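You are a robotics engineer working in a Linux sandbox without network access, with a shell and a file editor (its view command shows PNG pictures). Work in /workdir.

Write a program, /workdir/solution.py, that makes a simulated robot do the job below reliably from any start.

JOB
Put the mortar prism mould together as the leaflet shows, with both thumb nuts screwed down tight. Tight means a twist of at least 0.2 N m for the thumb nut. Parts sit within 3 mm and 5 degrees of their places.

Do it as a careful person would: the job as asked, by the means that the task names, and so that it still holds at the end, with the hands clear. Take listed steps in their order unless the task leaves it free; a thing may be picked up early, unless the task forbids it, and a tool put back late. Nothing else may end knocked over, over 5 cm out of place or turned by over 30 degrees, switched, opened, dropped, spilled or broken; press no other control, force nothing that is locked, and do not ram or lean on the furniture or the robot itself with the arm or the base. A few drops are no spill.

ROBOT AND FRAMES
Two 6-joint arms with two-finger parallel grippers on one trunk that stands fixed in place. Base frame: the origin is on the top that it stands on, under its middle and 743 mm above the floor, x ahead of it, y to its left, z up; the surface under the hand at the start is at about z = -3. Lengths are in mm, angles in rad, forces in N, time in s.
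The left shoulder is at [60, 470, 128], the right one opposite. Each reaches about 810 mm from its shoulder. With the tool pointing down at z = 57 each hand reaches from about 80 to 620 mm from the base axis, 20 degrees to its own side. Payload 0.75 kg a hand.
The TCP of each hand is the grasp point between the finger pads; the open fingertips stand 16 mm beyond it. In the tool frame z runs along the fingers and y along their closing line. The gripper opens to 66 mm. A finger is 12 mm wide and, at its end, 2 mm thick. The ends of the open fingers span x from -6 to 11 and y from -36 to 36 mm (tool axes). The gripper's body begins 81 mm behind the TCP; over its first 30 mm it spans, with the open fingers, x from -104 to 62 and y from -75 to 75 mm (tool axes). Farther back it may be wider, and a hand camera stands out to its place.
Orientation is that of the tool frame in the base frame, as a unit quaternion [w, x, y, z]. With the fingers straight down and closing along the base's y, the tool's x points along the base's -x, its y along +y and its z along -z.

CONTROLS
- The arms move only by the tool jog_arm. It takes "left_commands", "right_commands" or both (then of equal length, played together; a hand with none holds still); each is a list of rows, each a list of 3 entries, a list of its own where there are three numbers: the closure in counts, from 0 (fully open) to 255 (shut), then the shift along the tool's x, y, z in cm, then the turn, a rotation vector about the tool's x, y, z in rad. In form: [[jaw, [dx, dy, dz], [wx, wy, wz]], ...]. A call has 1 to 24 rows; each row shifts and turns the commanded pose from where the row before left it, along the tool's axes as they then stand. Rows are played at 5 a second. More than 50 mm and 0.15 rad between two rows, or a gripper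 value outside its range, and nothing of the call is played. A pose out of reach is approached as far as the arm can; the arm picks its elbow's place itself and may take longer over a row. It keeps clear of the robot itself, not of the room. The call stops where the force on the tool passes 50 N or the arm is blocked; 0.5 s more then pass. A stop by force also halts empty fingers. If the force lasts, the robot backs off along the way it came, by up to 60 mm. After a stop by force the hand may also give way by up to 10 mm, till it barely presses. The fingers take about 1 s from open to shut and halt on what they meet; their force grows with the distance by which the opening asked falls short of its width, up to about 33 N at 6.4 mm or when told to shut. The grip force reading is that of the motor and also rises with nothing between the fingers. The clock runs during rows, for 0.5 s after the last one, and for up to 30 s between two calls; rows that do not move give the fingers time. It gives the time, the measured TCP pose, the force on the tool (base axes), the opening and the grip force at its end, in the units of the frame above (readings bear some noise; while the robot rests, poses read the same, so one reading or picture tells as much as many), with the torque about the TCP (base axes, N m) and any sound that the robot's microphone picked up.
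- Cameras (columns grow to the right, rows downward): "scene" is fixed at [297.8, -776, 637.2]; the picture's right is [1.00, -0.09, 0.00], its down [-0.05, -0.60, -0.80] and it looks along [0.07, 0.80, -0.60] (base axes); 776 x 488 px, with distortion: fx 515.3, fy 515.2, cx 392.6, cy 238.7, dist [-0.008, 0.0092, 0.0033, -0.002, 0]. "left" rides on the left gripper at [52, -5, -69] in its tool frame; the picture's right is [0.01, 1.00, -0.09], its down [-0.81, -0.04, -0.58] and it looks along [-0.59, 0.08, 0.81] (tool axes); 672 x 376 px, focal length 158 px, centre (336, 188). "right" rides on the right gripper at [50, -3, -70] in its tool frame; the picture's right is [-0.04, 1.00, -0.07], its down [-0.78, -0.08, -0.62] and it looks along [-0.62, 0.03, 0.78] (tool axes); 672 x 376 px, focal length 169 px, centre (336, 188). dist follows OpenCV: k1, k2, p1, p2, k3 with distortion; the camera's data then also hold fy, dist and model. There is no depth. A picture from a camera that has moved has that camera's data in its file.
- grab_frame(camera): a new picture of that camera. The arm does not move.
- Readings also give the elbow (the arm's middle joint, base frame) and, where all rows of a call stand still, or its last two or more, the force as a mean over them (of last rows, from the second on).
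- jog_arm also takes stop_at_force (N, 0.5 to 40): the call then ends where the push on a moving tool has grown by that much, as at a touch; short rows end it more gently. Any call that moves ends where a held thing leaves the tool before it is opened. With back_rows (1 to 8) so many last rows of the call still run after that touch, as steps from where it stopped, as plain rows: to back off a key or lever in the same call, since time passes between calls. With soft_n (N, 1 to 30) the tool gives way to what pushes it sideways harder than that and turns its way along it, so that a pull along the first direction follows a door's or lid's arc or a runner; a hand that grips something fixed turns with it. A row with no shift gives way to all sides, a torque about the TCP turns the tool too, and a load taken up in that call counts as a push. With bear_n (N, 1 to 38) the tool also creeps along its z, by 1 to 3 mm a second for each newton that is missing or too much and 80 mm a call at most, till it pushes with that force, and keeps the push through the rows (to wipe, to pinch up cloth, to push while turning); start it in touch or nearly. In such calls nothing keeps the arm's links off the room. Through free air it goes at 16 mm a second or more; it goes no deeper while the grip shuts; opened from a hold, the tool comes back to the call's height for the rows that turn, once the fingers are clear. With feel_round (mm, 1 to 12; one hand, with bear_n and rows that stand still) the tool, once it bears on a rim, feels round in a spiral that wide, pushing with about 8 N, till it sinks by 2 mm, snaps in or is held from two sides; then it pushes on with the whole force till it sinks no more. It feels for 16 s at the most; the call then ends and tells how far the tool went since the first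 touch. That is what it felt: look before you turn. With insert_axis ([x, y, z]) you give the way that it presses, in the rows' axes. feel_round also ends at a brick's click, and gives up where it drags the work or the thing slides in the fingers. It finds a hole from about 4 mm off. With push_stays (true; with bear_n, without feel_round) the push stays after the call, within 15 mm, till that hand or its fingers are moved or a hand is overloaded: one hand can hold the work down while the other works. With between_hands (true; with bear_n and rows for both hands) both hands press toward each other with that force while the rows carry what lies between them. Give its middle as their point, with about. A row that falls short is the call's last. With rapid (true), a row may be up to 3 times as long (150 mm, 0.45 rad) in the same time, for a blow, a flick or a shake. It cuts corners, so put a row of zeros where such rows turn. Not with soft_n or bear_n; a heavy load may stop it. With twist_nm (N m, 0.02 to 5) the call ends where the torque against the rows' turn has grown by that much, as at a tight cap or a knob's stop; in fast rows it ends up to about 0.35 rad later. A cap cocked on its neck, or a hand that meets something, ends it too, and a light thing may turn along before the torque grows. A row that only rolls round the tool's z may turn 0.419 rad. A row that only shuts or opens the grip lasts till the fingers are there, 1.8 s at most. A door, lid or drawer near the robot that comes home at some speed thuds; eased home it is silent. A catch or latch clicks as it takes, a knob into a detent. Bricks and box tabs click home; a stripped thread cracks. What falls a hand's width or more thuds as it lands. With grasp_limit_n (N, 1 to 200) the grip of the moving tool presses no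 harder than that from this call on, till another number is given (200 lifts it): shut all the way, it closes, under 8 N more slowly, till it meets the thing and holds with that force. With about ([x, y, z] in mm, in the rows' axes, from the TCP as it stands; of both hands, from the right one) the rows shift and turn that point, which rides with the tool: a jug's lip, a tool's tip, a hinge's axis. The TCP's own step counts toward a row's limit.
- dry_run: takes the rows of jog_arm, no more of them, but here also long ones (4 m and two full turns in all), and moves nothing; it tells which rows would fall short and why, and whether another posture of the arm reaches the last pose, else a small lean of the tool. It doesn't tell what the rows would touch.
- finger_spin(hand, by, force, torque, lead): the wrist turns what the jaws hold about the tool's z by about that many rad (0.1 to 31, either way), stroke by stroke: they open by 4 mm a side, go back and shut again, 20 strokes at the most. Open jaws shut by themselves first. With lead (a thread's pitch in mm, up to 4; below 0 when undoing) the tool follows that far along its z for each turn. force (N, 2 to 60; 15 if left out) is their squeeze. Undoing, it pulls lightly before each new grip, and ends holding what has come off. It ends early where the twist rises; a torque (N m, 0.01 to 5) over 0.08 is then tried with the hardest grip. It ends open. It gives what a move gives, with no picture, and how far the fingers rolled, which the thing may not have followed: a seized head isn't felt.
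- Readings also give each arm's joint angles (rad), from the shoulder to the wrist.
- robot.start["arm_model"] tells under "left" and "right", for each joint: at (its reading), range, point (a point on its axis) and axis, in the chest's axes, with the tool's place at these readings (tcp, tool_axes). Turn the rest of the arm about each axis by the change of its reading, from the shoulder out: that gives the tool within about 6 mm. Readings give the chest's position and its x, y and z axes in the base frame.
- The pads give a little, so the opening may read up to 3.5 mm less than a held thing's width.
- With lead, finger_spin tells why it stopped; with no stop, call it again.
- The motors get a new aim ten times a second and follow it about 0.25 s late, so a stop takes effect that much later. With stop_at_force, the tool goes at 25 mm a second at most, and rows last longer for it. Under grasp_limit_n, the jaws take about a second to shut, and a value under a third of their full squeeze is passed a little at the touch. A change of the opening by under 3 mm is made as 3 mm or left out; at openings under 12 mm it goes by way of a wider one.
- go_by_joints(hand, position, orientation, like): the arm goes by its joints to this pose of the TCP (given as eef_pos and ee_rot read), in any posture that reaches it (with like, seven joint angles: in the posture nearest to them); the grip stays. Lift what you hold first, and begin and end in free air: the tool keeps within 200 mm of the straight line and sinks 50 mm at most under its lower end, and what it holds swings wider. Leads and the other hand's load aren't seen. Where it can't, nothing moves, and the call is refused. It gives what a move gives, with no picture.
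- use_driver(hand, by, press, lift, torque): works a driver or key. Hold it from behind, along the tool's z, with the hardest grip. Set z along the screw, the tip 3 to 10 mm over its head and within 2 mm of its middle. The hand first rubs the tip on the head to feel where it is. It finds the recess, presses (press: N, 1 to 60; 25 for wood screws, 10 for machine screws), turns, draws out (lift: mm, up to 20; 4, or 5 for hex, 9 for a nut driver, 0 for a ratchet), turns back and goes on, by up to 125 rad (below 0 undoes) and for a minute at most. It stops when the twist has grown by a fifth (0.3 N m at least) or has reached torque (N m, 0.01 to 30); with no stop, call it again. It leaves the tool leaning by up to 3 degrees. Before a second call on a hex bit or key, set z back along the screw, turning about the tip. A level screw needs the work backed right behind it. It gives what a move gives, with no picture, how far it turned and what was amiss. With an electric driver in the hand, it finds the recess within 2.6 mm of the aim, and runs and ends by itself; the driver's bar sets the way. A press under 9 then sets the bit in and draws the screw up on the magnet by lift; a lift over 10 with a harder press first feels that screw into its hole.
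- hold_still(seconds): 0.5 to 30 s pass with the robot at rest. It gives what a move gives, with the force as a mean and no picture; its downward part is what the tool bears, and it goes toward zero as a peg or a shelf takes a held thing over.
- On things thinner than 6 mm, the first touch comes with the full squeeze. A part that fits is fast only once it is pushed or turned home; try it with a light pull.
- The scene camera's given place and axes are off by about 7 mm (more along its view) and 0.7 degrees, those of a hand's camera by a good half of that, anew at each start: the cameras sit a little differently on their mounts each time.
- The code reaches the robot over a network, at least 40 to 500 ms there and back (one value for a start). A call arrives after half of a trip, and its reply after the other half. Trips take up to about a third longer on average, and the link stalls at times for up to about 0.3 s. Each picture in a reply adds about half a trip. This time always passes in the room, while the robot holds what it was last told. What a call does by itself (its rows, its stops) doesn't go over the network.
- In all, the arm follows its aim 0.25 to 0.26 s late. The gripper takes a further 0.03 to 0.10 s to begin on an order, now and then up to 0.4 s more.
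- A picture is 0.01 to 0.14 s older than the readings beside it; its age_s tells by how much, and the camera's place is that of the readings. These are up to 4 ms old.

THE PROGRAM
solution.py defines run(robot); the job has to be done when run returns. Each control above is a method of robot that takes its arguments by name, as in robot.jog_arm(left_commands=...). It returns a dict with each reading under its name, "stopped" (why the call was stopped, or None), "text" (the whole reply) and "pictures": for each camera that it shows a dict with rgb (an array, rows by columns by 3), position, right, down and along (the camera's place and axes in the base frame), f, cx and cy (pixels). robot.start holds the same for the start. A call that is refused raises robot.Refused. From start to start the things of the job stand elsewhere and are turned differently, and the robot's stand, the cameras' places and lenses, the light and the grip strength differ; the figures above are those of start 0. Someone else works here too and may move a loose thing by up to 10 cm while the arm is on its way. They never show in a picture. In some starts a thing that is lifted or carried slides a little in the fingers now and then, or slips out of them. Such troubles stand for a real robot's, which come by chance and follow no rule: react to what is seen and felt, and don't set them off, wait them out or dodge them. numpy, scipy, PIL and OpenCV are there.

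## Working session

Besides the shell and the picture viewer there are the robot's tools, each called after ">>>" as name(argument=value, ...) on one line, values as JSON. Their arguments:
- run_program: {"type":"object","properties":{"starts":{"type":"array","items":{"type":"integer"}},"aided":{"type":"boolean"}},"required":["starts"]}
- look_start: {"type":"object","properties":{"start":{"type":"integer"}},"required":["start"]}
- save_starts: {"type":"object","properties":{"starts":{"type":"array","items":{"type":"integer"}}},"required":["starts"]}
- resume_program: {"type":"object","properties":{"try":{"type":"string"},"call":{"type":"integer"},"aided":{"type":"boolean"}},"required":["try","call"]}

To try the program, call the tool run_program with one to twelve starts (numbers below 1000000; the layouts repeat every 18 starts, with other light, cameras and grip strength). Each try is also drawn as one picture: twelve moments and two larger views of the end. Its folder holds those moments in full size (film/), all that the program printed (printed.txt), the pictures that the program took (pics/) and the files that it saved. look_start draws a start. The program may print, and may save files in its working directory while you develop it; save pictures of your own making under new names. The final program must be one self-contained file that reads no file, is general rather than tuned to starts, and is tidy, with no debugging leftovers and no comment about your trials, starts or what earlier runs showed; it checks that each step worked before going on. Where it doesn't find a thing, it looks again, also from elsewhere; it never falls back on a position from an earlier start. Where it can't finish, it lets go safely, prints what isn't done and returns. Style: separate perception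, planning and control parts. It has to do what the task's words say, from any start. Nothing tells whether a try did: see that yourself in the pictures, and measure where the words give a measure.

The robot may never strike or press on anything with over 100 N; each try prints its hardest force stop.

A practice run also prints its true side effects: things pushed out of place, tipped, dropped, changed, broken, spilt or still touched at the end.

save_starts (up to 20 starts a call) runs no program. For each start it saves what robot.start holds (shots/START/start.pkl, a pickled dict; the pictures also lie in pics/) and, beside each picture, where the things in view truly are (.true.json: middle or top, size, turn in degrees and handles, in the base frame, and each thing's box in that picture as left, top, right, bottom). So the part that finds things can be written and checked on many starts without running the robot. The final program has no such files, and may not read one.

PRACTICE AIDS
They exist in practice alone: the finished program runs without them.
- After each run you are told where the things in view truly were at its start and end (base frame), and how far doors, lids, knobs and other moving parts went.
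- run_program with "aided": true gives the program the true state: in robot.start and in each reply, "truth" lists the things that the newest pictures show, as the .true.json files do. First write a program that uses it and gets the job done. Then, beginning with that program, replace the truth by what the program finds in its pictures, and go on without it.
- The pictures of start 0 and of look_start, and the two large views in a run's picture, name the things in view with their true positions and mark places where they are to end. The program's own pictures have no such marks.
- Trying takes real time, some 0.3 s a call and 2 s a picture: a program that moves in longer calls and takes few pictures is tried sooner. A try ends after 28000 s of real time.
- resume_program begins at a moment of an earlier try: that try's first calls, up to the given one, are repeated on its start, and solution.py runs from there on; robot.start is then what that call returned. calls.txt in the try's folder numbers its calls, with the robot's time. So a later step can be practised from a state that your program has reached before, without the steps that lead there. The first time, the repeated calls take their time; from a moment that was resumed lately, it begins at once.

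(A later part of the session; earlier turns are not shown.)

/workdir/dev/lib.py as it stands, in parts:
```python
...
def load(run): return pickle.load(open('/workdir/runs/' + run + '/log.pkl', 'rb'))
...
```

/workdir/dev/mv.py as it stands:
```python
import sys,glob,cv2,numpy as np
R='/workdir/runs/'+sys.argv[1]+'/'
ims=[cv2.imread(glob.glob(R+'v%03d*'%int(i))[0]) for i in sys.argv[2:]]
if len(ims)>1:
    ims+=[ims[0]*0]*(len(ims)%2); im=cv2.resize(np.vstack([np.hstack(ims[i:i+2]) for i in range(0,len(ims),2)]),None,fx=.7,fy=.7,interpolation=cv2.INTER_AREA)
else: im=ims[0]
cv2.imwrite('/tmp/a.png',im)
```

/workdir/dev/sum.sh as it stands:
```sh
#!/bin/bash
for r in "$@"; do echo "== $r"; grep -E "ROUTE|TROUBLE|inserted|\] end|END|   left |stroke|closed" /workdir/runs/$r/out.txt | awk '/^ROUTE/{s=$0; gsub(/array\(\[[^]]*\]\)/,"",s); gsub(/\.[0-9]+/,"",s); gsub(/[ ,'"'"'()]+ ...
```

>>> run_program(starts=[131,132,133,134,135,136,137,138,139,140,141,142])

```text
start 131: the program ran to its end; ended at 1722 s after 1124 calls; force stops 0; side effects: none; picture: runs/033_start131/film.png
truly, at the start (base frame, mm): mould base middle [243.0, -6.0, 11.0], turned 85.0 degrees; end plate middle [392.0, -238.0, 15.0], turned -17.0 degrees; end plate middle [150.0, -265.0, 15.0], turned -21.0 degrees; mould divider middle [327.0, 367.0, 25.0], turned -5.0 degrees; mould divider middle [323.0, 319.0, 25.0], turned -5.0 degrees; mould divider middle [319.0, 271.0, 25.0], turned -5.0 degrees; mould divider middle [315.0, 223.0, 25.0], turned -5.0 degrees; thumb nut middle [423.0, 27.0, 8.0], turned 95.0 degrees; thumb nut middle [545.0, 415.0, 7.0], turned -148.0 degrees; leaflet middle [592.0, -122.0, 123.0], turned -98.0 degrees
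truly, at the end (base frame, mm): mould base middle [243.0, -6.0, 11.0], turned 85.0 degrees; end plate middle [253.0, 102.0, 30.0], turned 85.0 degrees; end plate middle [233.0, -113.0, 30.0], turned -95.0 degrees; mould divider middle [216.0, -3.0, 30.0], turned 85.0 degrees; mould divider middle [269.0, -9.0, 30.0], turned 85.0 degrees; mould divider middle [165.0, 1.0, 30.0], turned 85.0 degrees; mould divider middle [321.0, -13.0, 30.0], turned 85.0 degrees; thumb nut middle [232.0, -122.0, 42.0], turned -53.0 degrees; thumb nut middle [254.0, 110.0, 42.0], turned -119.0 degrees
Trouble: the left arm was stopped in row 6 (left hand): the held thing left the tool; the commanded pose is now the measured one.
Trouble: the divider doesn't go into its place.
Trouble: the divider doesn't go into its place.
END True []

start 132: the program crashed; ended at 3075 s after 1787 calls; force stops 1, the hardest at 54 N; side effects: prism wall was dropped, not set down; picture: runs/033_start132/film.png
truly, at the start (base frame, mm): mould base middle [389.0, -25.0, 10.0], turned -20.0 degrees; end plate middle [193.0, -268.0, 14.0], turned 61.0 degrees; end plate middle [332.0, -429.0, 14.0], turned -103.0 degrees; mould divider middle [322.0, 276.0, 22.0], turned 2.0 degrees; mould divider middle [323.0, 232.0, 22.0], turned 2.0 degrees; mould divider middle [325.0, 189.0, 22.0], turned 2.0 degrees; mould divider middle [326.0, 145.0, 22.0], turned 2.0 degrees; thumb nut middle [261.0, 326.0, 7.0], turned 140.0 degrees; thumb nut middle [430.0, 360.0, 7.0], turned -163.0 degrees; leaflet middle [686.0, -170.0, 119.0], turned -79.0 degrees
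truly, at the end (base frame, mm): mould base middle [389.0, -25.0, 10.0], turned -20.0 degrees; end plate middle [297.0, 8.0, 27.0], turned 160.0 degrees; end plate middle [481.0, -58.0, 27.0], turned -20.0 degrees; mould divider middle [414.0, 43.0, 27.0], turned 160.0 degrees; mould divider middle [398.0, -2.0, 27.0], turned 160.0 degrees; mould divider middle [480.0, -314.0, 14.0], turned 37.0 degrees; mould divider middle [326.0, 145.0, 22.0], turned 2.0 degrees; thumb nut middle [290.0, 11.0, 38.0], turned 33.0 degrees; thumb nut middle [489.0, -60.0, 38.0], turned -11.0 degrees
Trouble: the divider doesn't go into its place.
Trouble: the divider doesn't go into its place.
Trouble: the divider doesn't go into its place.
Trouble: the divider doesn't go into its place.
Trouble: the divider doesn't go into its place.
Trouble: the right arm was stopped in row 1 (right hand): the force on the tool passed its limit at 54 N (the readings are from after the stop); the commanded pose is now the measured one.
Trouble: the divider doesn't go into its place.
Trouble: the divider doesn't go into its place.
Trouble: the base isn't to be seen.
Trouble: the base isn't to be seen.
Trouble: the base isn't to be seen.
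Trouble: the right arm was stopped in row 8 (right hand): the held thing left the tool; the commanded pose is now the measured one.
Trouble: the divider slipped out of the right hand.
Traceback (most recent call last):
  File "solution.py", line 2493, in run
    done = job.work(); job.stand_back()
                       ~~~~~~~~~~~~~~^^
  File "solution.py", line 2413, in stand_back
    step()
    ~~~~^^
  File "solution.py", line 2327, in deliver
    self.put(place)
    ~~~~~~~~^^^^^^^
  File "solution.py", line 2200, in put
    self.go_to(self.over(place_pose(place) @ inverse(part.pose())))
                                                     ^^^^^^^^^
AttributeError: 'NoneType' object has no attribute 'pose'

start 133: the program ran to its end; ended at 1377 s after 1011 calls; force stops 0; side effects: none; picture: runs/033_start133/film.png
truly, at the start (base frame, mm): mould base middle [344.0, -39.0, 14.0], turned -38.0 degrees; end plate middle [366.0, -302.0, 17.0], turned -105.0 degrees; end plate middle [205.0, -437.0, 17.0], turned 178.0 degrees; mould divider middle [229.0, 270.0, 26.0], turned 5.0 degrees; mould divider middle [228.0, 228.0, 26.0], turned 5.0 degrees; mould divider middle [232.0, 184.0, 26.0], turned 5.0 degrees; mould divider middle [236.0, 140.0, 26.0], turned 5.0 degrees; thumb nut middle [382.0, 298.0, 16.0], turned -21.0 degrees; thumb nut middle [251.0, 340.0, 11.0], turned 34.0 degrees; leaflet middle [643.0, -139.0, 127.0], turned -87.0 degrees
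truly, at the end (base frame, mm): mould base middle [345.0, -38.0, 14.0], turned -38.0 degrees; end plate middle [422.0, -98.0, 31.0], turned -38.0 degrees; end plate middle [268.0, 21.0, 31.0], turned 142.0 degrees; mould divider middle [301.0, -94.0, 31.0], turned -38.0 degrees; mould divider middle [330.0, -57.0, 31.0], turned 142.0 degrees; mould divider middle [388.0, 18.0, 31.0], turned 142.0 degrees; mould divider middle [359.0, -19.0, 31.0], turned 142.0 degrees; thumb nut middle [428.0, -103.0, 42.0], turned 82.0 degrees; thumb nut middle [261.0, 27.0, 42.0], turned -103.0 degrees
Trouble: the divider doesn't go into its place.
END True []

start 134: the program ran to its end; ended at 1057 s after 852 calls; force stops 0; side effects: none; picture: runs/033_start134/film.png
truly, at the start (base frame, mm): mould base middle [310.0, -62.0, 9.0], turned -37.0 degrees; end plate middle [335.0, -291.0, 13.0], turned -86.0 degrees; end plate middle [352.0, -382.0, 13.0], turned -50.0 degrees; mould divider middle [306.0, 283.0, 21.0], turned 0.0 degrees; mould divider middle [311.0, 236.0, 21.0], turned 0.0 degrees; mould divider middle [311.0, 190.0, 21.0], turned 0.0 degrees; mould divider middle [311.0, 145.0, 21.0], turned 0.0 degrees; thumb nut middle [506.0, 144.0, 5.0], turned 55.0 degrees; thumb nut middle [383.0, 337.0, 5.0], turned 8.0 degrees; leaflet middle [663.0, -16.0, 123.0], turned -83.0 degrees
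truly, at the end (base frame, mm): mould base middle [310.0, -62.0, 9.0], turned -37.0 degrees; end plate middle [391.0, -123.0, 26.0], turned -37.0 degrees; end plate middle [228.0, -1.0, 26.0], turned 143.0 degrees; mould divider middle [355.0, -3.0, 26.0], turned 143.0 degrees; mould divider middle [325.0, -42.0, 26.0], turned 143.0 degrees; mould divider middle [295.0, -82.0, 26.0], turned 143.0 degrees; mould divider middle [265.0, -122.0, 26.0], turned -37.0 degrees; thumb nut middle [398.0, -128.0, 38.0], turned 28.0 degrees; thumb nut middle [221.0, 4.0, 38.0], turned 59.0 degrees
END True []

start 135: the program ran to its end; ended at 1468 s after 1162 calls; force stops 0; side effects: none; picture: runs/033_start135/film.png
truly, at the start (base frame, mm): mould base middle [314.0, -98.0, 11.0], turned 85.0 degrees; end plate middle [261.0, -304.0, 16.0], turned 97.0 degrees; end plate middle [268.0, -402.0, 16.0], turned -86.0 degrees; mould divider middle [224.0, 273.0, 25.0], turned 2.0 degrees; mould divider middle [232.0, 225.0, 25.0], turned 2.0 degrees; mould divider middle [228.0, 174.0, 25.0], turned 2.0 degrees; mould divider middle [230.0, 125.0, 25.0], turned 2.0 degrees; thumb nut middle [400.0, 84.0, 8.0], turned 8.0 degrees; thumb nut middle [180.0, 309.0, 12.0], turned 61.0 degrees; leaflet middle [630.0, 33.0, 124.0], turned -87.0 degrees
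truly, at the end (base frame, mm): mould base middle [314.0, -98.0, 11.0], turned 85.0 degrees; end plate middle [323.0, 11.0, 31.0], turned 85.0 degrees; end plate middle [303.0, -208.0, 31.0], turned -95.0 degrees; mould divider middle [233.0, -92.0, 31.0], turned 85.0 degrees; mould divider middle [340.0, -101.0, 31.0], turned -95.0 degrees; mould divider middle [286.0, -96.0, 31.0], turned 85.0 degrees; mould divider middle [394.0, -106.0, 31.0], turned -95.0 degrees; thumb nut middle [324.0, 21.0, 43.0], turned 33.0 degrees; thumb nut middle [303.0, -217.0, 43.0], turned -125.0 degrees
Trouble: the left arm doesn't follow its aim.
END True []

start 136: the program ran to its end; ended at 1546 s after 1143 calls; force stops 0; side effects: none; picture: runs/033_start136/film.png
truly, at the start (base frame, mm): mould base middle [291.0, 0.0, 12.0], turned 178.0 degrees; end plate middle [400.0, -176.0, 16.0], turned 110.0 degrees; end plate middle [159.0, -232.0, 16.0], turned -166.0 degrees; mould divider middle [304.0, 351.0, 25.0], turned -3.0 degrees; mould divider middle [302.0, 304.0, 25.0], turned -3.0 degrees; mould divider middle [299.0, 258.0, 25.0], turned -3.0 degrees; mould divider middle [297.0, 211.0, 25.0], turned -3.0 degrees; thumb nut middle [230.0, 434.0, 9.0], turned 68.0 degrees; thumb nut middle [509.0, 249.0, 9.0], turned -2.0 degrees; leaflet middle [659.0, -59.0, 126.0], turned -99.0 degrees
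truly, at the end (base frame, mm): mould base middle [291.0, 0.0, 12.0], turned 178.0 degrees; end plate middle [395.0, -3.0, 30.0], turned -2.0 degrees; end plate middle [188.0, 3.0, 30.0], turned 178.0 degrees; mould divider middle [292.0, 25.0, 30.0], turned 178.0 degrees; mould divider middle [290.0, -25.0, 30.0], turned 178.0 degrees; mould divider middle [293.0, 76.0, 30.0], turned 179.0 degrees; mould divider middle [288.0, -76.0, 30.0], turned 179.0 degrees; thumb nut middle [179.0, 3.0, 42.0], turned -58.0 degrees; thumb nut middle [403.0, -3.0, 42.0], turned 111.0 degrees
Trouble: the thumb nut didn't stay where it was put.
Trouble: the left arm was stopped in row 4 (left hand): the held thing left the tool; the commanded pose is now the measured one.
Trouble: the divider doesn't go into its place.
Trouble: the divider doesn't go into its place.
Trouble: the right arm was stopped in row 1 (right hand): the held thing left the tool; the commanded pose is now the measured one.
END True []

start 137: the program ran to its end; ended at 1090 s after 913 calls; force stops 0; side effects: none; picture: runs/033_start137/film.png
truly, at the start (base frame, mm): mould base middle [163.0, -27.0, 9.0], turned -92.0 degrees; end plate middle [207.0, -253.0, 12.0], turned -113.0 degrees; end plate middle [362.0, -289.0, 12.0], turned -59.0 degrees; mould divider middle [190.0, 293.0, 21.0], turned 1.0 degrees; mould divider middle [191.0, 249.0, 21.0], turned 1.0 degrees; mould divider middle [192.0, 205.0, 21.0], turned 1.0 degrees; mould divider middle [193.0, 161.0, 21.0], turned 1.0 degrees; thumb nut middle [276.0, 364.0, 5.0], turned 59.0 degrees; thumb nut middle [366.0, 229.0, 9.0], turned 0.0 degrees; leaflet middle [573.0, -26.0, 124.0], turned -83.0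 degrees
truly, at the end (base frame, mm): mould base middle [163.0, -27.0, 9.0], turned -92.0 degrees; end plate middle [167.0, 70.0, 26.0], turned 88.0 degrees; end plate middle [159.0, -125.0, 26.0], turned -92.0 degrees; mould divider middle [186.0, -28.0, 26.0], turned 88.0 degrees; mould divider middle [91.0, -24.0, 26.0], turned -92.0 degrees; mould divider middle [234.0, -30.0, 26.0], turned 88.0 degrees; mould divider middle [139.0, -26.0, 26.0], turned -92.0 degrees; thumb nut middle [167.0, 78.0, 37.0], turned -111.0 degrees; thumb nut middle [159.0, -133.0, 37.0], turned 70.0 degrees
Trouble: the thumb nut didn't stay where it was put.
Trouble: the divider doesn't go into its place.
END True []

start 138: the program ran to its end; ended at 1764 s after 1056 calls; force stops 0; side effects: none; picture: runs/033_start138/film.png
truly, at the start (base frame, mm): mould base middle [408.0, -160.0, 16.0], turned -87.0 degrees; end plate middle [357.0, -385.0, 20.0], turned -83.0 degrees; end plate middle [264.0, -519.0, 20.0], turned -52.0 degrees; mould divider middle [302.0, 212.0, 29.0], turned 2.0 degrees; mould divider middle [304.0, 164.0, 29.0], turned 2.0 degrees; mould divider middle [306.0, 116.0, 29.0], turned 2.0 degrees; mould divider middle [308.0, 69.0, 29.0], turned 2.0 degrees; thumb nut middle [576.0, 133.0, 13.0], turned 27.0 degrees; leaflet middle [668.0, -157.0, 143.0], turned -77.0 degrees
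truly, at the end (base frame, mm): mould base middle [408.0, -160.0, 16.0], turned -87.0 degrees; end plate middle [413.0, -266.0, 35.0], turned -87.0 degrees; end plate middle [402.0, -54.0, 35.0], turned 93.0 degrees; mould divider middle [330.0, -165.0, 35.0], turned -87.0 degrees; mould divider middle [382.0, -162.0, 35.0], turned 93.0 degrees; mould divider middle [434.0, -159.0, 35.0], turned -87.0 degrees; mould divider middle [485.0, -156.0, 35.0], turned -87.0 degrees; thumb nut middle [414.0, -274.0, 47.0], turned 124.0 degrees; thumb nut middle [402.0, -45.0, 47.0], turned 4.0 degrees
Trouble: the left arm was stopped in row 6 (left hand): the held thing left the tool; the commanded pose is now the measured one.
Trouble: the thumb nut didn't stay where it was put.
END True []

start 139: the program ran to its end; ended at 1313 s after 1033 calls; force stops 0; side effects: none; picture: runs/033_start139/film.png
truly, at the start (base frame, mm): mould base middle [356.0, -118.0, 15.0], turned 90.0 degrees; end plate middle [246.0, -352.0, 19.0], turned -73.0 degrees; end plate middle [372.0, -435.0, 19.0], turned 105.0 degrees; mould divider middle [212.0, 229.0, 28.0], turned 3.0 degrees; mould divider middle [214.0, 181.0, 28.0], turned 3.0 degrees; mould divider middle [217.0, 134.0, 28.0], turned 3.0 degrees; mould divider middle [220.0, 86.0, 28.0], turned 3.0 degrees; thumb nut middle [371.0, 84.0, 21.0], turned 98.0 degrees; thumb nut middle [366.0, 176.0, 21.0], turned 125.0 degrees; leaflet middle [587.0, -106.0, 141.0], turned -87.0 degrees
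truly, at the end (base frame, mm): mould base middle [356.0, -118.0, 15.0], turned 90.0 degrees; end plate middle [356.0, -225.0, 34.0], turned -90.0 degrees; end plate middle [356.0, -12.0, 34.0], turned 90.0 degrees; mould divider middle [434.0, -118.0, 34.0], turned 90.0 degrees; mould divider middle [382.0, -119.0, 34.0], turned 90.0 degrees; mould divider middle [278.0, -119.0, 34.0], turned -90.0 degrees; mould divider middle [330.0, -119.0, 34.0], turned 90.0 degrees; thumb nut middle [356.0, -234.0, 46.0], turned -137.0 degrees; thumb nut middle [356.0, -3.0, 46.0], turned -89.0 degrees
END True []

start 140: the program ran to its end; ended at 1030 s after 829 calls; force stops 0; side effects: none; picture: runs/033_start140/film.png
truly, at the start (base frame, mm): mould base middle [227.0, 18.0, 11.0], turned 77.0 degrees; end plate middle [479.0, -145.0, 15.0], turned -43.0 degrees; end plate middle [337.0, -269.0, 15.0], turned 133.0 degrees; mould divider middle [287.0, 361.0, 23.0], turned 7.0 degrees; mould divider middle [292.0, 318.0, 23.0], turned 7.0 degrees; mould divider middle [296.0, 276.0, 23.0], turned 7.0 degrees; mould divider middle [301.0, 233.0, 23.0], turned 7.0 degrees; thumb nut middle [474.0, 303.0, 8.0], turned -7.0 degrees; thumb nut middle [439.0, 207.0, 12.0], turned -78.0 degrees; leaflet middle [698.0, 81.0, 121.0], turned -85.0 degrees
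truly, at the end (base frame, mm): mould base middle [227.0, 18.0, 11.0], turned 77.0 degrees; end plate middle [249.0, 111.0, 28.0], turned 77.0 degrees; end plate middle [205.0, -75.0, 28.0], turned -103.0 degrees; mould divider middle [295.0, 3.0, 28.0], turned 77.0 degrees; mould divider middle [205.0, 24.0, 28.0], turned 77.0 degrees; mould divider middle [250.0, 14.0, 28.0], turned 77.0 degrees; mould divider middle [159.0, 34.0, 28.0], turned -103.0 degrees; thumb nut middle [204.0, -82.0, 39.0], turned -174.0 degrees; thumb nut middle [250.0, 119.0, 39.0], turned -86.0 degrees
END True []

start 141: the program ran to its end; ended at 1513 s after 929 calls; force stops 0; side effects: none; picture: runs/033_start141/film.png
truly, at the start (base frame, mm): mould base middle [194.0, -84.0, 12.0], turned 97.0 degrees; end plate middle [504.0, -34.0, 16.0], turned 39.0 degrees; end plate middle [210.0, -348.0, 16.0], turned -147.0 degrees; mould divider middle [278.0, 318.0, 24.0], turned 2.0 degrees; mould divider middle [287.0, 274.0, 24.0], turned 1.0 degrees; mould divider middle [288.0, 229.0, 24.0], turned 1.0 degrees; mould divider middle [289.0, 185.0, 24.0], turned 1.0 degrees; thumb nut middle [487.0, 282.0, 9.0], turned 41.0 degrees; thumb nut middle [289.0, 382.0, 9.0], turned 99.0 degrees; leaflet middle [674.0, -72.0, 123.0], turned -88.0 degrees
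truly, at the end (base frame, mm): mould base middle [194.0, -84.0, 12.0], turned 97.0 degrees; end plate middle [182.0, 15.0, 29.0], turned 98.0 degrees; end plate middle [207.0, -182.0, 29.0], turned -82.0 degrees; mould divider middle [219.0, -80.0, 29.0], turned 97.0 degrees; mould divider middle [171.0, -87.0, 29.0], turned 97.0 degrees; mould divider middle [266.0, -74.0, 29.0], turned 97.0 degrees; mould divider middle [123.0, -93.0, 29.0], turned 97.0 degrees; thumb nut middle [181.0, 23.0, 41.0], turned 163.0 degrees; thumb nut middle [208.0, -190.0, 41.0], turned 121.0 degrees
Trouble: the thumb nut didn't stay where it was put.
END True []

start 142: the program ran to its end; ended at 1460 s after 977 calls; force stops 0; side effects: none; picture: runs/033_start142/film.png
truly, at the start (base frame, mm): mould base middle [225.0, 64.0, 14.0], turned -169.0 degrees; end plate middle [442.0, -191.0, 18.0], turned -56.0 degrees; end plate middle [268.0, -259.0, 18.0], turned -175.0 degrees; mould divider middle [301.0, 385.0, 27.0], turned 1.0 degrees; mould divider middle [301.0, 339.0, 27.0], turned 1.0 degrees; mould divider middle [302.0, 294.0, 27.0], turned 1.0 degrees; mould divider middle [314.0, 247.0, 27.0], turned 1.0 degrees; thumb nut middle [480.0, 431.0, 11.0], turned 144.0 degrees; thumb nut middle [451.0, -9.0, 11.0], turned 135.0 degrees; leaflet middle [607.0, 141.0, 124.0], turned -95.0 degrees
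truly, at the end (base frame, mm): mould base middle [225.0, 64.0, 14.0], turned -169.0 degrees; end plate middle [325.0, 84.0, 32.0], turned 11.0 degrees; end plate middle [125.0, 44.0, 32.0], turned -168.0 degrees; mould divider middle [240.0, -9.0, 32.0], turned -169.0 degrees; mould divider middle [229.0, 40.0, 32.0], turned -169.0 degrees; mould divider middle [219.0, 89.0, 32.0], turned 11.0 degrees; mould divider middle [209.0, 137.0, 32.0], turned 11.0 degrees; thumb nut middle [116.0, 42.0, 44.0], turned -55.0 degrees; thumb nut middle [333.0, 86.0, 44.0], turned -108.0 degrees
Trouble: the right arm was stopped in row 5 (right hand): the held thing left the tool; the commanded pose is now the measured one.
Trouble: the thumb nut isn't where it was.
END True []
```

```bash
cd /workdir/dev; ./sum.sh 033_start132 | tail -5 | sed 's/the divider doesn.t go into its place/NOGO/g'; for s in 131 133 136 137; do ./sum.sh 033_start$s | grep NOT | sed 's/the divider doesn.t go into its place/NOGO/g'; done
```

```text
divider 978 [ 244 -207 10] [ right 0 20 ]: E9.25 NOT27.8 E9.25 NOT29.8 E-5.5 NOT33.6 <TROUBLE 1065 NOGO> in1.3 L0.85
divider 1104 [ 191 -249 10] [ right 0 20 ]: E2.25 NOT34.0 E-10.25 NOT29.4 E8.0 NOT28.9 <TROUBLE 1197 NOGO> E12.0 in-2.9 L0.84
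divider 1237 [ 235 -255 10] [ right 0 20 ]: E6.75 NOT31.4 E-8.25 NOT31.6 E3.0 NOT33.9 <TROUBLE 1324 NOGO> E-10.75 E-5.0 <TROUBLE 1358 the right arm was stopped in row 1 (right hand): the force on the tool passed> E12.25 in-1.7 L0.84
divider 1396 [ 338 -284 10] [ right 0 20 ]: E-4.75 NOT33.1 E6.25 NOT32.2 E-4.0 NOT33.5 <TROUBLE 1483 NOGO> in1.0 L0.86
divider 1523 [ 202 -218 10] [ right 0 20 ]: E10.25 NOT26.7 E2.75 NOT33.4 E-7.25 NOT33.3 <TROUBLE 1609 NOGO> <TROUBLE 1668 the base isn't to be seen> <TROUBLE 1712 the base isn't to be seen> <TROUBLE 1756 the base isn't to be seen> <TROUBLE 1785 the right arm was stopped in row 8 (right hand): the held thing left the tool> <TROUBLE 1786 the divider slipped out of the right hand>
divider 795 [311 225 20] [ left 0 0 ]: E6.5 E2.5 NOT37.6 <TROUBLE 835 NOGO> E4.75 in0.6 L0.81
divider 873 [315 273 20] [ left 0 20 ]: E7.25 NOT35.4 E5.5 NOT37.6 E-7.25 NOT37.5 <TROUBLE 963 NOGO> E4.5 in3.0 L0.84
divider 772 [229 273 21] [ left 0 30 ]: E8.25 NOT29.0 NOT16.5 NOT15.1 <TROUBLE 900 NOGO> in0.5 L0.89
divider 702 [297 215 21] [ left 0 20 ]: E7.5 E2.25 NOT34.7 <TROUBLE 745 NOGO> in2.9 L0.90
divider 786 [ 125 -120 11] [ right 0 10 ]: E7.25 E10.0 NOT29.5 <TROUBLE 835 NOGO> E6.0 in0.7 L0.82
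divider 906 [ 273 -202 11] [ right 0 10 ]: E5.75 NOT34.5 in0.4 L0.90
divider 1047 [299 309 22] [ left 0 20 ]: E3.75 E4.0 NOT35.8 in-0.7 L0.74 <END True [] 1143 1546.2 real 1919>
divider 698 [191 249 18] [ left 0 0 ]: E10.0 E5.0 NOT28.0 <TROUBLE 743 NOGO> E4.5 in-0.4 L0.83
```

```bash
cd /workdir/dev; ./sum.sh 033_start132 | head -12 | tail -11 | cut -c1-200; awk '/^ROUTE divider 1104/{f=1} /^SAVED 12[0-9][0-9]/{f=0} f' ../runs/033_start132/out.txt | grep -v -E "review|swung" | awk '/DELIVER/{g=1} g' | cut -c1-130 | head -64
```

```text
end plate 44 [ 188 -278 10] [ right 1 -10 ]: in0.8 L0.88
end plate 91 [ 335 -419 10] [ right 1 20 ]: in0.7 L0.86
thumb nut 136 [262 327 4] [ left -45 left 0 ]: in0.6 L0.76
thumb nut 179 [123 91 15] [ left 0 ]: in6.9 S5.7/t0.1 L0.68
thumb nut 377 [433 361 2] [ left -60 right 20 ]: in-1.0 L0.55
thumb nut 426 [233 56 15] [ right 20 ]: in7.7 S5.7/t5.5 L0.77
divider 638 [324 277 19] [ left 0 20 ]: in-0.1 L0.87
divider 695 [325 233 19] [ left 0 20 ]: in0.1 L0.87
divider 755 [326 189 19] [ left 0 30 ]: E15.25 E6.5 NOT26.5 <TROUBLE 805 the divider doesn't go into its place> E7.5 in-7.4 L0.86
divider 842 [121 -88 10] [ right 0 10 ]: E7.75 NOT29.3 E7.25 NOT30.0 E-6.75 NOT32.5 <TROUBLE 939 the divider doesn't go into its place> E3.75 in0.2 L0.80
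DELIVER divider 1123 [('right', (0, 20), array([367., -92.,   5.]))]
       nudge [-1.3 -0.2 -0.0 | -0.63 0.41 -0.11] rise -12.5 stir 0.0 z 103.2 press 0.2 [0.5 0.8 0.2] [ 2. -3.  6.  1.  5.  7.]
       nudge [-2.3 -1.6 -0.0 | -0.26 0.26 -0.36] rise -7.3 stir 0.0 z 95.3 press -1.6 [0.5 0.8 0.7] [ 2. -1.  5.  0.  9.  9.]
       nudge [1.4 2.5 -0.0 | 0.67 -0.67 -0.24] rise 0.0 stir 0.0 z 93.3 press -2.1 [0.5 0.8 0.7] [ 3. -4.  2. -2.  0. 14.]
       nudge [1.3 2.3 -0.0 | 0.57 -0.66 -0.06] rise 0.0 stir 0.0 z 92.7 press -2.4 [0.5 0.8 0.7] [ 2. -5.  2. -1. -3. 15.]
  [138] load 0.62 [-0.0 0.7 0.0 | 0.06 0.00 -0.74] 9.2
  [139] bearings 0.71 [-0.7 0.1 0.0 | -0.00 -0.00 -0.01] [0.3 -0.1 0.5 | 0.13 -0.11 0.09]
       nudge [0.0 2.2 -0.0 | 0.40 -0.62 -0.62] rise -9.3 stir 0.0 z 85.0 press -0.8 [0.2 0.7 0.8] [ 5. -1.  5. -2.  1. 15.]
       nudge [-0.1 1.2 -0.0 | -0.23 -0.51 0.16] rise -4.5 stir 0.0 z 79.8 press 0.1 [0.7 0.8 0.9] [ 2. -1.  4.  1.  0.  5.]
       nudge [2.3 -0.8 -0.0 | -0.29 -0.39 0.18] rise 0.0 stir 0.0 z 79.6 press -0.2 [0.7 0.8 0.9] [ 2. -0.  1. -2.  8.  5.]
  [140] load 0.61 [0.0 -0.0 0.0 | 0.00 0.00 -0.00] 9.2
  [141] bearings 0.68 [-0.3 -0.1 0.0 | -0.00 -0.00 0.01] [0.0 -0.0 0.5 | 0.12 -0.10 0.07]
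     ins h 47.5 behind 0.0
       nudge [0.3 -0.8 -0.0 | -0.28 0.17 -0.06] rise -3.2 stir 0.0 z 77.4 press -0.2 [0.7 0.4 1. ] [ 1.  4. -0. -3.  7.  9.]
     ins h 45.4 behind 1.2
       nudge [0.4 -0.6 -0.0 | -0.23 0.20 -0.25] rise -2.2 stir 0.0 z 72.6 press -0.7 [0.7 0.8 0.5] [ 1. -1.  1. -4.  4. 15.]
     ins h 40.7 behind 0.0
       nudge [0.7 0.3 -0.0 | 0.38 -0.03 -0.29] rise -0.0 stir 0.0 z 72.3 press -2.3 [0.7 0.8 0.5] [ 1. -1.  1. -7.  3. 19.]
     ins h 40.4 behind 0.0
       nudge [0.6 0.3 -0.0 | 0.34 -0.01 -0.13] rise -2.0 stir 0.0 z 71.0 press -1.9 [0.7 0.7 0.5] [ 1.  1.  1. -6.  4. 18.]
     ins h 39.0 behind 0.7
       nudge [-0.1 0.2 -0.0 | 0.34 0.13 0.02] rise -2.0 stir 0.0 z 70.5 press 1.6 [0.7 0.5 0.5] [ 2.  4.  2. -5.  5. 19.]
     ins h 38.5 behind 2.1
       nudge [-0.6 -0.6 -0.0 | 0.20 0.19 -0.04] rise -0.0 stir 0.0 z 68.7 press -1.3 [0.7 0.5 0.5] [ 0.  1.  0. -2.  4. 15.]
     ins h 36.7 behind 0.1
       nudge [0.2 0.4 -0.0 | 0.60 0.07 0.04] rise -2.0 stir 0.0 z 68.5 press 3.5 [0.7 0.2 0.5] [-1.  7.  0. -1.  1. 14.]
     ins h 36.5 behind 1.9
       nudge [0.2 0.5 -0.0 | 0.67 0.17 0.05] rise -2.0 stir 0.0 z 65.9 press 3.6 [0.7 0.6 0.5] [-4.  8.  1.  5.  0. 15.]
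  [142] end 2.25
   not inserted 34.0
       nudge [0.0 0.0 0.0 | 0.00 0.00 0.00] rise 5.0 stir 0.0 z 65.9 press -2.3 [0.  0.  0.2] [-3. -5. -5.  2. -2. 15.]
       nudge [0.1 -0.1 0.0 | 0.07 -0.12 0.14] rise 5.0 stir 0.0 z 65.9 press -5.9 [0.  0.  0.1] [ -3. -15. -13.   2.   3.  13.]
       nudge [0.1 -0.1 0.0 | 0.11 -0.14 0.03] rise 5.0 stir 0.0 z 66.1 press -8.6 [0.  0.  0.1] [ -3. -25. -20.   0.   3.  15.]
       nudge [0.0 -0.3 0.0 | 0.05 -0.22 -0.05] rise 5.0 stir 0.0 z 68.3 press -11.7 [0.  0.  0.6] [ -2. -36. -20.   2.  -5.  17.]
       nudge [-1.1 -0.4 0.0 | 0.20 -0.09 0.01] rise 5.0 stir 0.0 z 77.6 press -9.9 [0.  0.6 0.9] [ -1. -33. -18.   5.   8.  10.]
       nudge [-2.8 -3.4 0.0 | -1.09 0.48 0.17] rise 5.0 stir 0.0 z 84.0 press -10.4 [0.  0.8 0.7] [ -2. -29. -22.   6.  10.  -3.]
       nudge [-2.7 -0.4 -0.0 | 0.86 2.18 0.14] rise -3.9 stir 0.0 z 83.6 press -10.3 [0.3 0.5 0.3] [ -7. -27. -13.   1.   3.   3.]
       nudge [-1.5 -0.4 -0.0 | 0.61 1.38 0.18] rise -3.6 stir 0.0 z 83.3 press -7.9 [0.7 0.2 0.1] [ -7. -24.  -5.   5.   4.   3.]
       nudge [-2.5 1.0 -0.0 | 0.60 1.01 0.16] rise -3.4 stir 0.0 z 82.3 press -5.6 [0.8 0.2 0. ] [ -7. -21.   2.   6.   5.  -2.]
       nudge [-0.8 -0.3 -0.0 | 0.21 0.45 0.24] rise -2.7 stir 0.0 z 80.9 press -3.6 [0.8 0.1 0.4] [ -6. -17.   5.   2.   5.   5.]
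       nudge [0.9 1.0 -0.0 | 0.52 -0.08 -0.26] rise -1.7 stir 0.0 z 79.2 press -3.3 [0.8 0.  0.8] [ -6. -12.   2.   0.   5.  13.]
  [143] load 0.50 [-0.0 -0.5 -0.0 | -0.04 -0.00 0.35] 9.2
  [144] bearings 0.67 [-0.1 -0.2 0.0 | 0.00 0.00 0.02] [-0.1 -0.1 0.2 | -0.06 0.05 -0.02]
     ins h 47.3 behind 0.0
       nudge [1.0 0.5 -0.0 | 0.60 0.01 -0.06] rise -3.1 stir 0.0 z 78.5 press -2.4 [0.5 0.  0.6] [-7. -8.  5.  1.  1. 12.]
     ins h 46.4 behind 2.2
       nudge [0.4 0.2 -0.0 | 0.46 0.26 0.05] rise -2.7 stir 0.0 z 75.5 press -0.7 [0.7 0.  0.9] [-7. -3. -1.  1.  8. 12.]
     ins h 43.4 behind 1.7
       nudge [0.5 1.3 -0.0 | 0.43 0.25 -0.05] rise -2.0 stir 0.0 z 74.3 press -0.6 [0.7 0.1 0.9] [-6.  4. -2.  3.  7. 10.]
     ins h 42.2 behind 2.3
       nudge [-0.4 0.4 -0.0 | 0.17 0.45 0.11] rise -2.0 stir 0.0 z 71.4 press -0.0 [0.7 0.5 0.9] [-5.  5. -2.  2.  4.  8.]
     ins h 39.2 behind 1.1
       nudge [-0.1 1.1 -0.0 | 0.39 0.12 0.26] rise -0.0 stir 0.0 z 70.4 press -1.3 [0.7 0.5 0.9] [-4.  4. -2.  2.  1.  4.]
     ins h 38.2 behind 0.0
       nudge [0.0 1.5 -0.0 | 0.43 -0.04 0.39] rise -0.0 stir 0.0 z 70.1 press -1.8 [0.7 0.5 0.9] [-3.  3. -2.  1.  3.  2.]
     ins h 37.9 behind 0.0
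       nudge [-0.0 0.0 -0.0 | 0.12 -0.12 0.17] rise -2.0 stir 0.0 z 67.7 press -0.2 [0.7 0.6 0.9] [-1.  5. -2. -1.  6.  7.]
     ins h 35.5 behind 0.0
       nudge [-0.5 -0.0 -0.0 | 0.16 -0.34 -0.10] rise -2.0 stir 0.0 z 66.9 press 2.3 [0.7 0.4 0.9] [-1.  9. -2.  1.  6. 10.]
     ins h 34.7 behind 1.2
       nudge [-0.7 -0.2 -0.0 | 0.19 -0.35 -0.24] rise -3.5 stir 0.0 z 60.8 press 1.3 [0.7 0.8 0.9] [-0.  5. -1.  6.  9. 11.]
  [145] end -10.25
   not inserted 29.4
       nudge [0.0 0.0 0.0 | 0.00 0.00 0.00] rise 5.0 stir 0.0 z 60.4 press -3.1 [0. 0. 0.] [  1.  -6. -11.   0.   9.  11.]
```

```bash
cd /workdir/dev; python3 mv.py 033_start132 141 142 144 145
```

```text
(no output)
```

View /tmp/a.png

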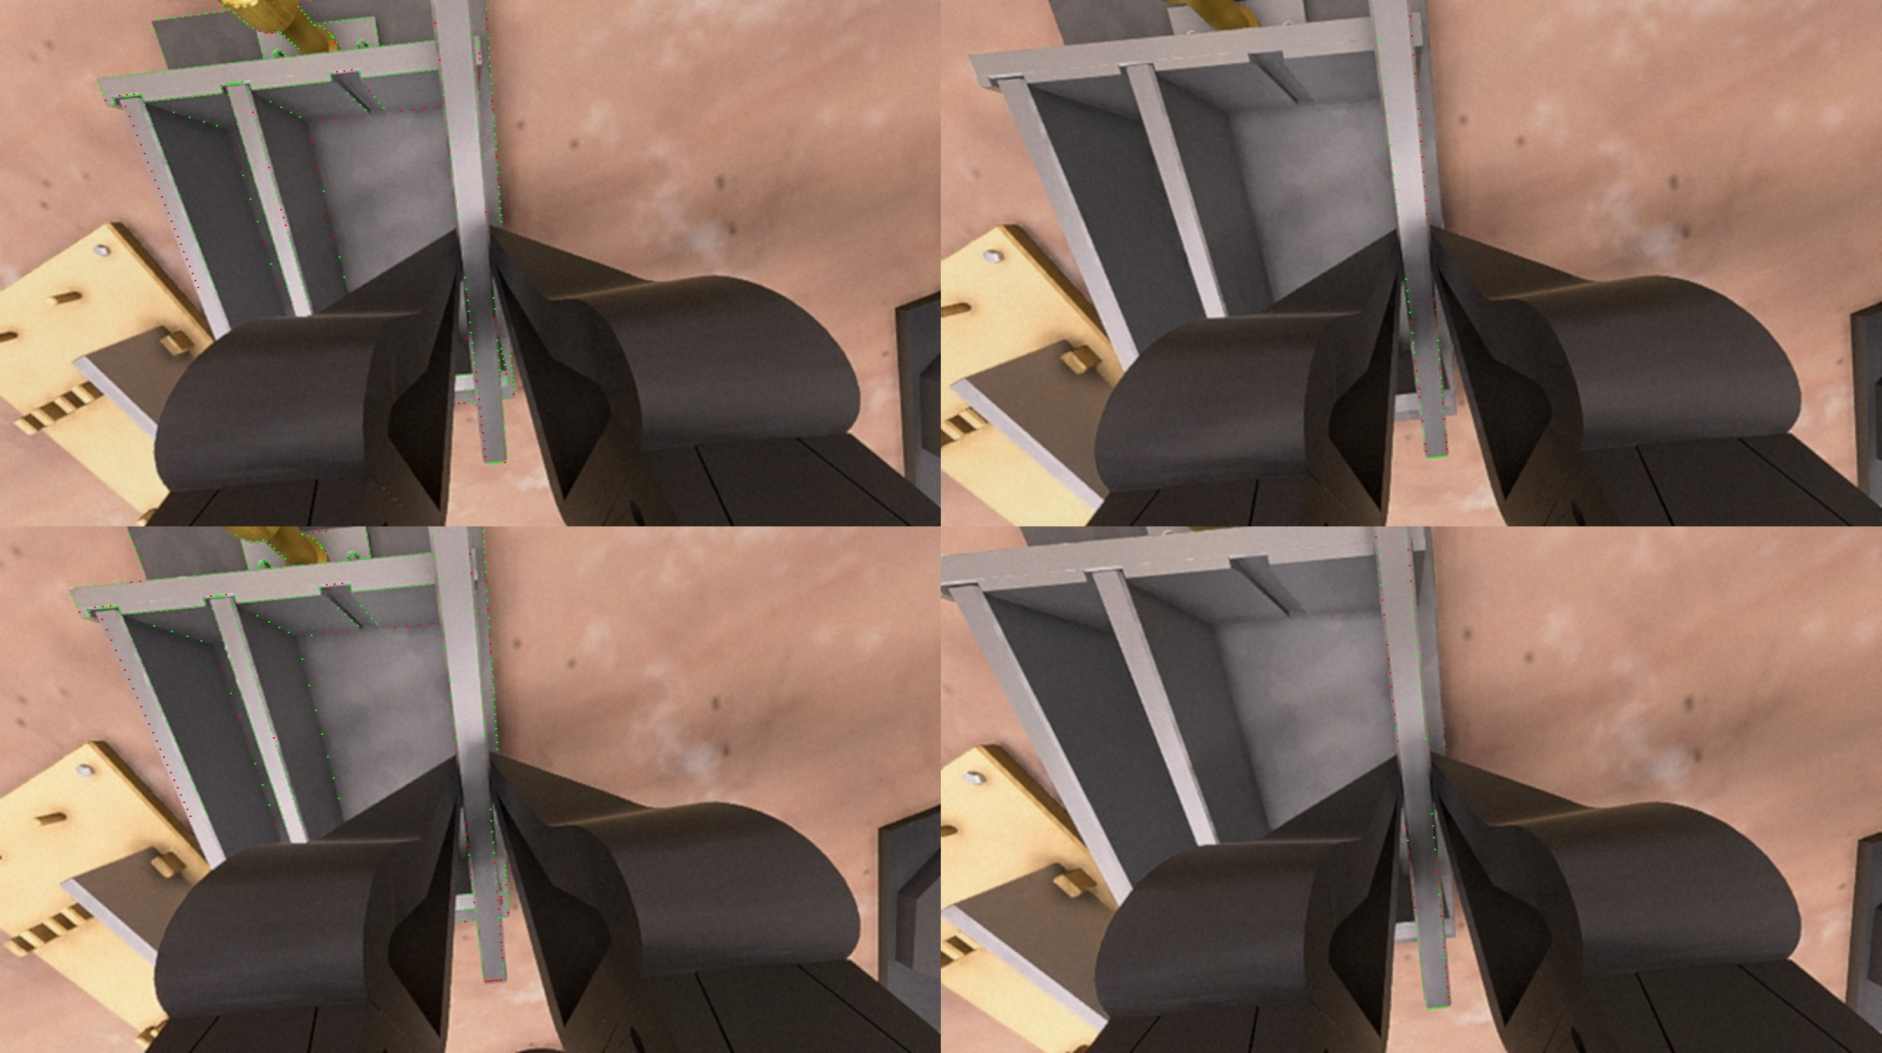

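```bash
cd /workdir/dev; python3 -c "
import json,glob
f=sorted(glob.glob('../shots/6/pics/*scene*.true.json'))[0]; d=json.load(open(f)); d=d if isinstance(d,list) else d.get('things',d)
for t in d[:4:3]: print(t)"; sed -n 80,92p src/10_shapes.py; head -30 off2.py | cut -c1-200
```

```text
{'name': 'mould base', 'centre': [389.0, -25.0, 10.0], 'size': [267.0, 181.0, 30.0], 'yaw': -20.0, 'tilt': 0, 'foot_top_z': [-5.0, 25.0], 'box': [312, 212, 404, 307]}
{'name': 'mould divider', 'centre': [322.0, 276.0, 22.0], 'size': [157.0, 10.0, 38.0], 'yaw': 2.0, 'tilt': 0, 'foot_top_z': [3.0, 41.0], 'box': [274, 328, 295, 358]}
# The kit's proportions, for walls 40 high. Its true scale is measured.
WALL_HEIGHT = 40.0
BASE_X, BASE_Y, BASE_THICKNESS = 140.0, 95.0, 14.0
STUD_X, STUD_TOP, PIN_Y = 111.9, 18.3, 24.1
WALL_INNER, GROOVE_FLOOR, WALL_OUTER, WALL_Y = -31.05, -27.65, -20.1, 86.0
FOOT_END, FOOT_Y, FOOT_TOP = 13.8, 33.0, 5.0
GROOVES = (-75.3, -25.1, 25.1, 75.3)
DIVIDER_X, DIVIDER_Y, CHAMFER, RACK_TOP = 82.5, 4.35, 0.5, 9.0
NUT_TOP, HEAD_BOTTOM, FLANGE_TOP = 51.5, 37.5, 4.0
NUT_RISE = 11.4                                        # a nut that stands higher over its seat has missed the stud
HEAD_RADIUS, SHAFT_RADIUS, FLANGE_RADIUS = 13.5, 6.9, 10.2
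LEAFLET_X, LEAFLET_LENGTH, LEAFLET_SLOPE = 210.0, 322.0, 53.5 * DEG

exec(open('/workdir/dev/lib.py').read())
def save(*a): pass
def report(*a): pass
def note(*a): pass
_say=say
def say(*a): pass
class Done(Exception): pass
_cal=Scene.calibrate; cnt=[0]
def cal(self,views,fs):
    _cal(self,views,fs); cnt[0]+=1
    print('cal',len(views),'scale %.4f h %.1f'%(self.size,self.bench.height.value[0]),self.base.middle(),'fingers',['%.2f'%agreement([v],f,within=.4) for v,f in fs])
    print('   base',' '.join('%s%d/%d'%(v.model.side[0],100*agreement([v],self.base,self.parts),in_sight(v,self.base,self.parts)) for v in views))
    if cnt[0] in (1,4):
      for m in dict.fromkeys(v.model for v in views): print('   ',m.side,fmt(m.mount_error.value),m.joint_error.value/DEG,m.sag.value*1e3)
    if cnt[0]==4: 
        global V; V=views; raise Done
Scene.calibrate=cal
for run in sys.argv[1:]:
    job=Job(Replay(run)); cnt[0]=0; print(run)
    try: job.survey(0.0)
    except Done: pass
ims=[draw(v,job.scene.parts,z=1) for v in V[:9]]
cv2.imwrite('/tmp/a.png',np.vstack([np.hstack(ims[i:i+3]) for i in range(0,9,3)]))
```

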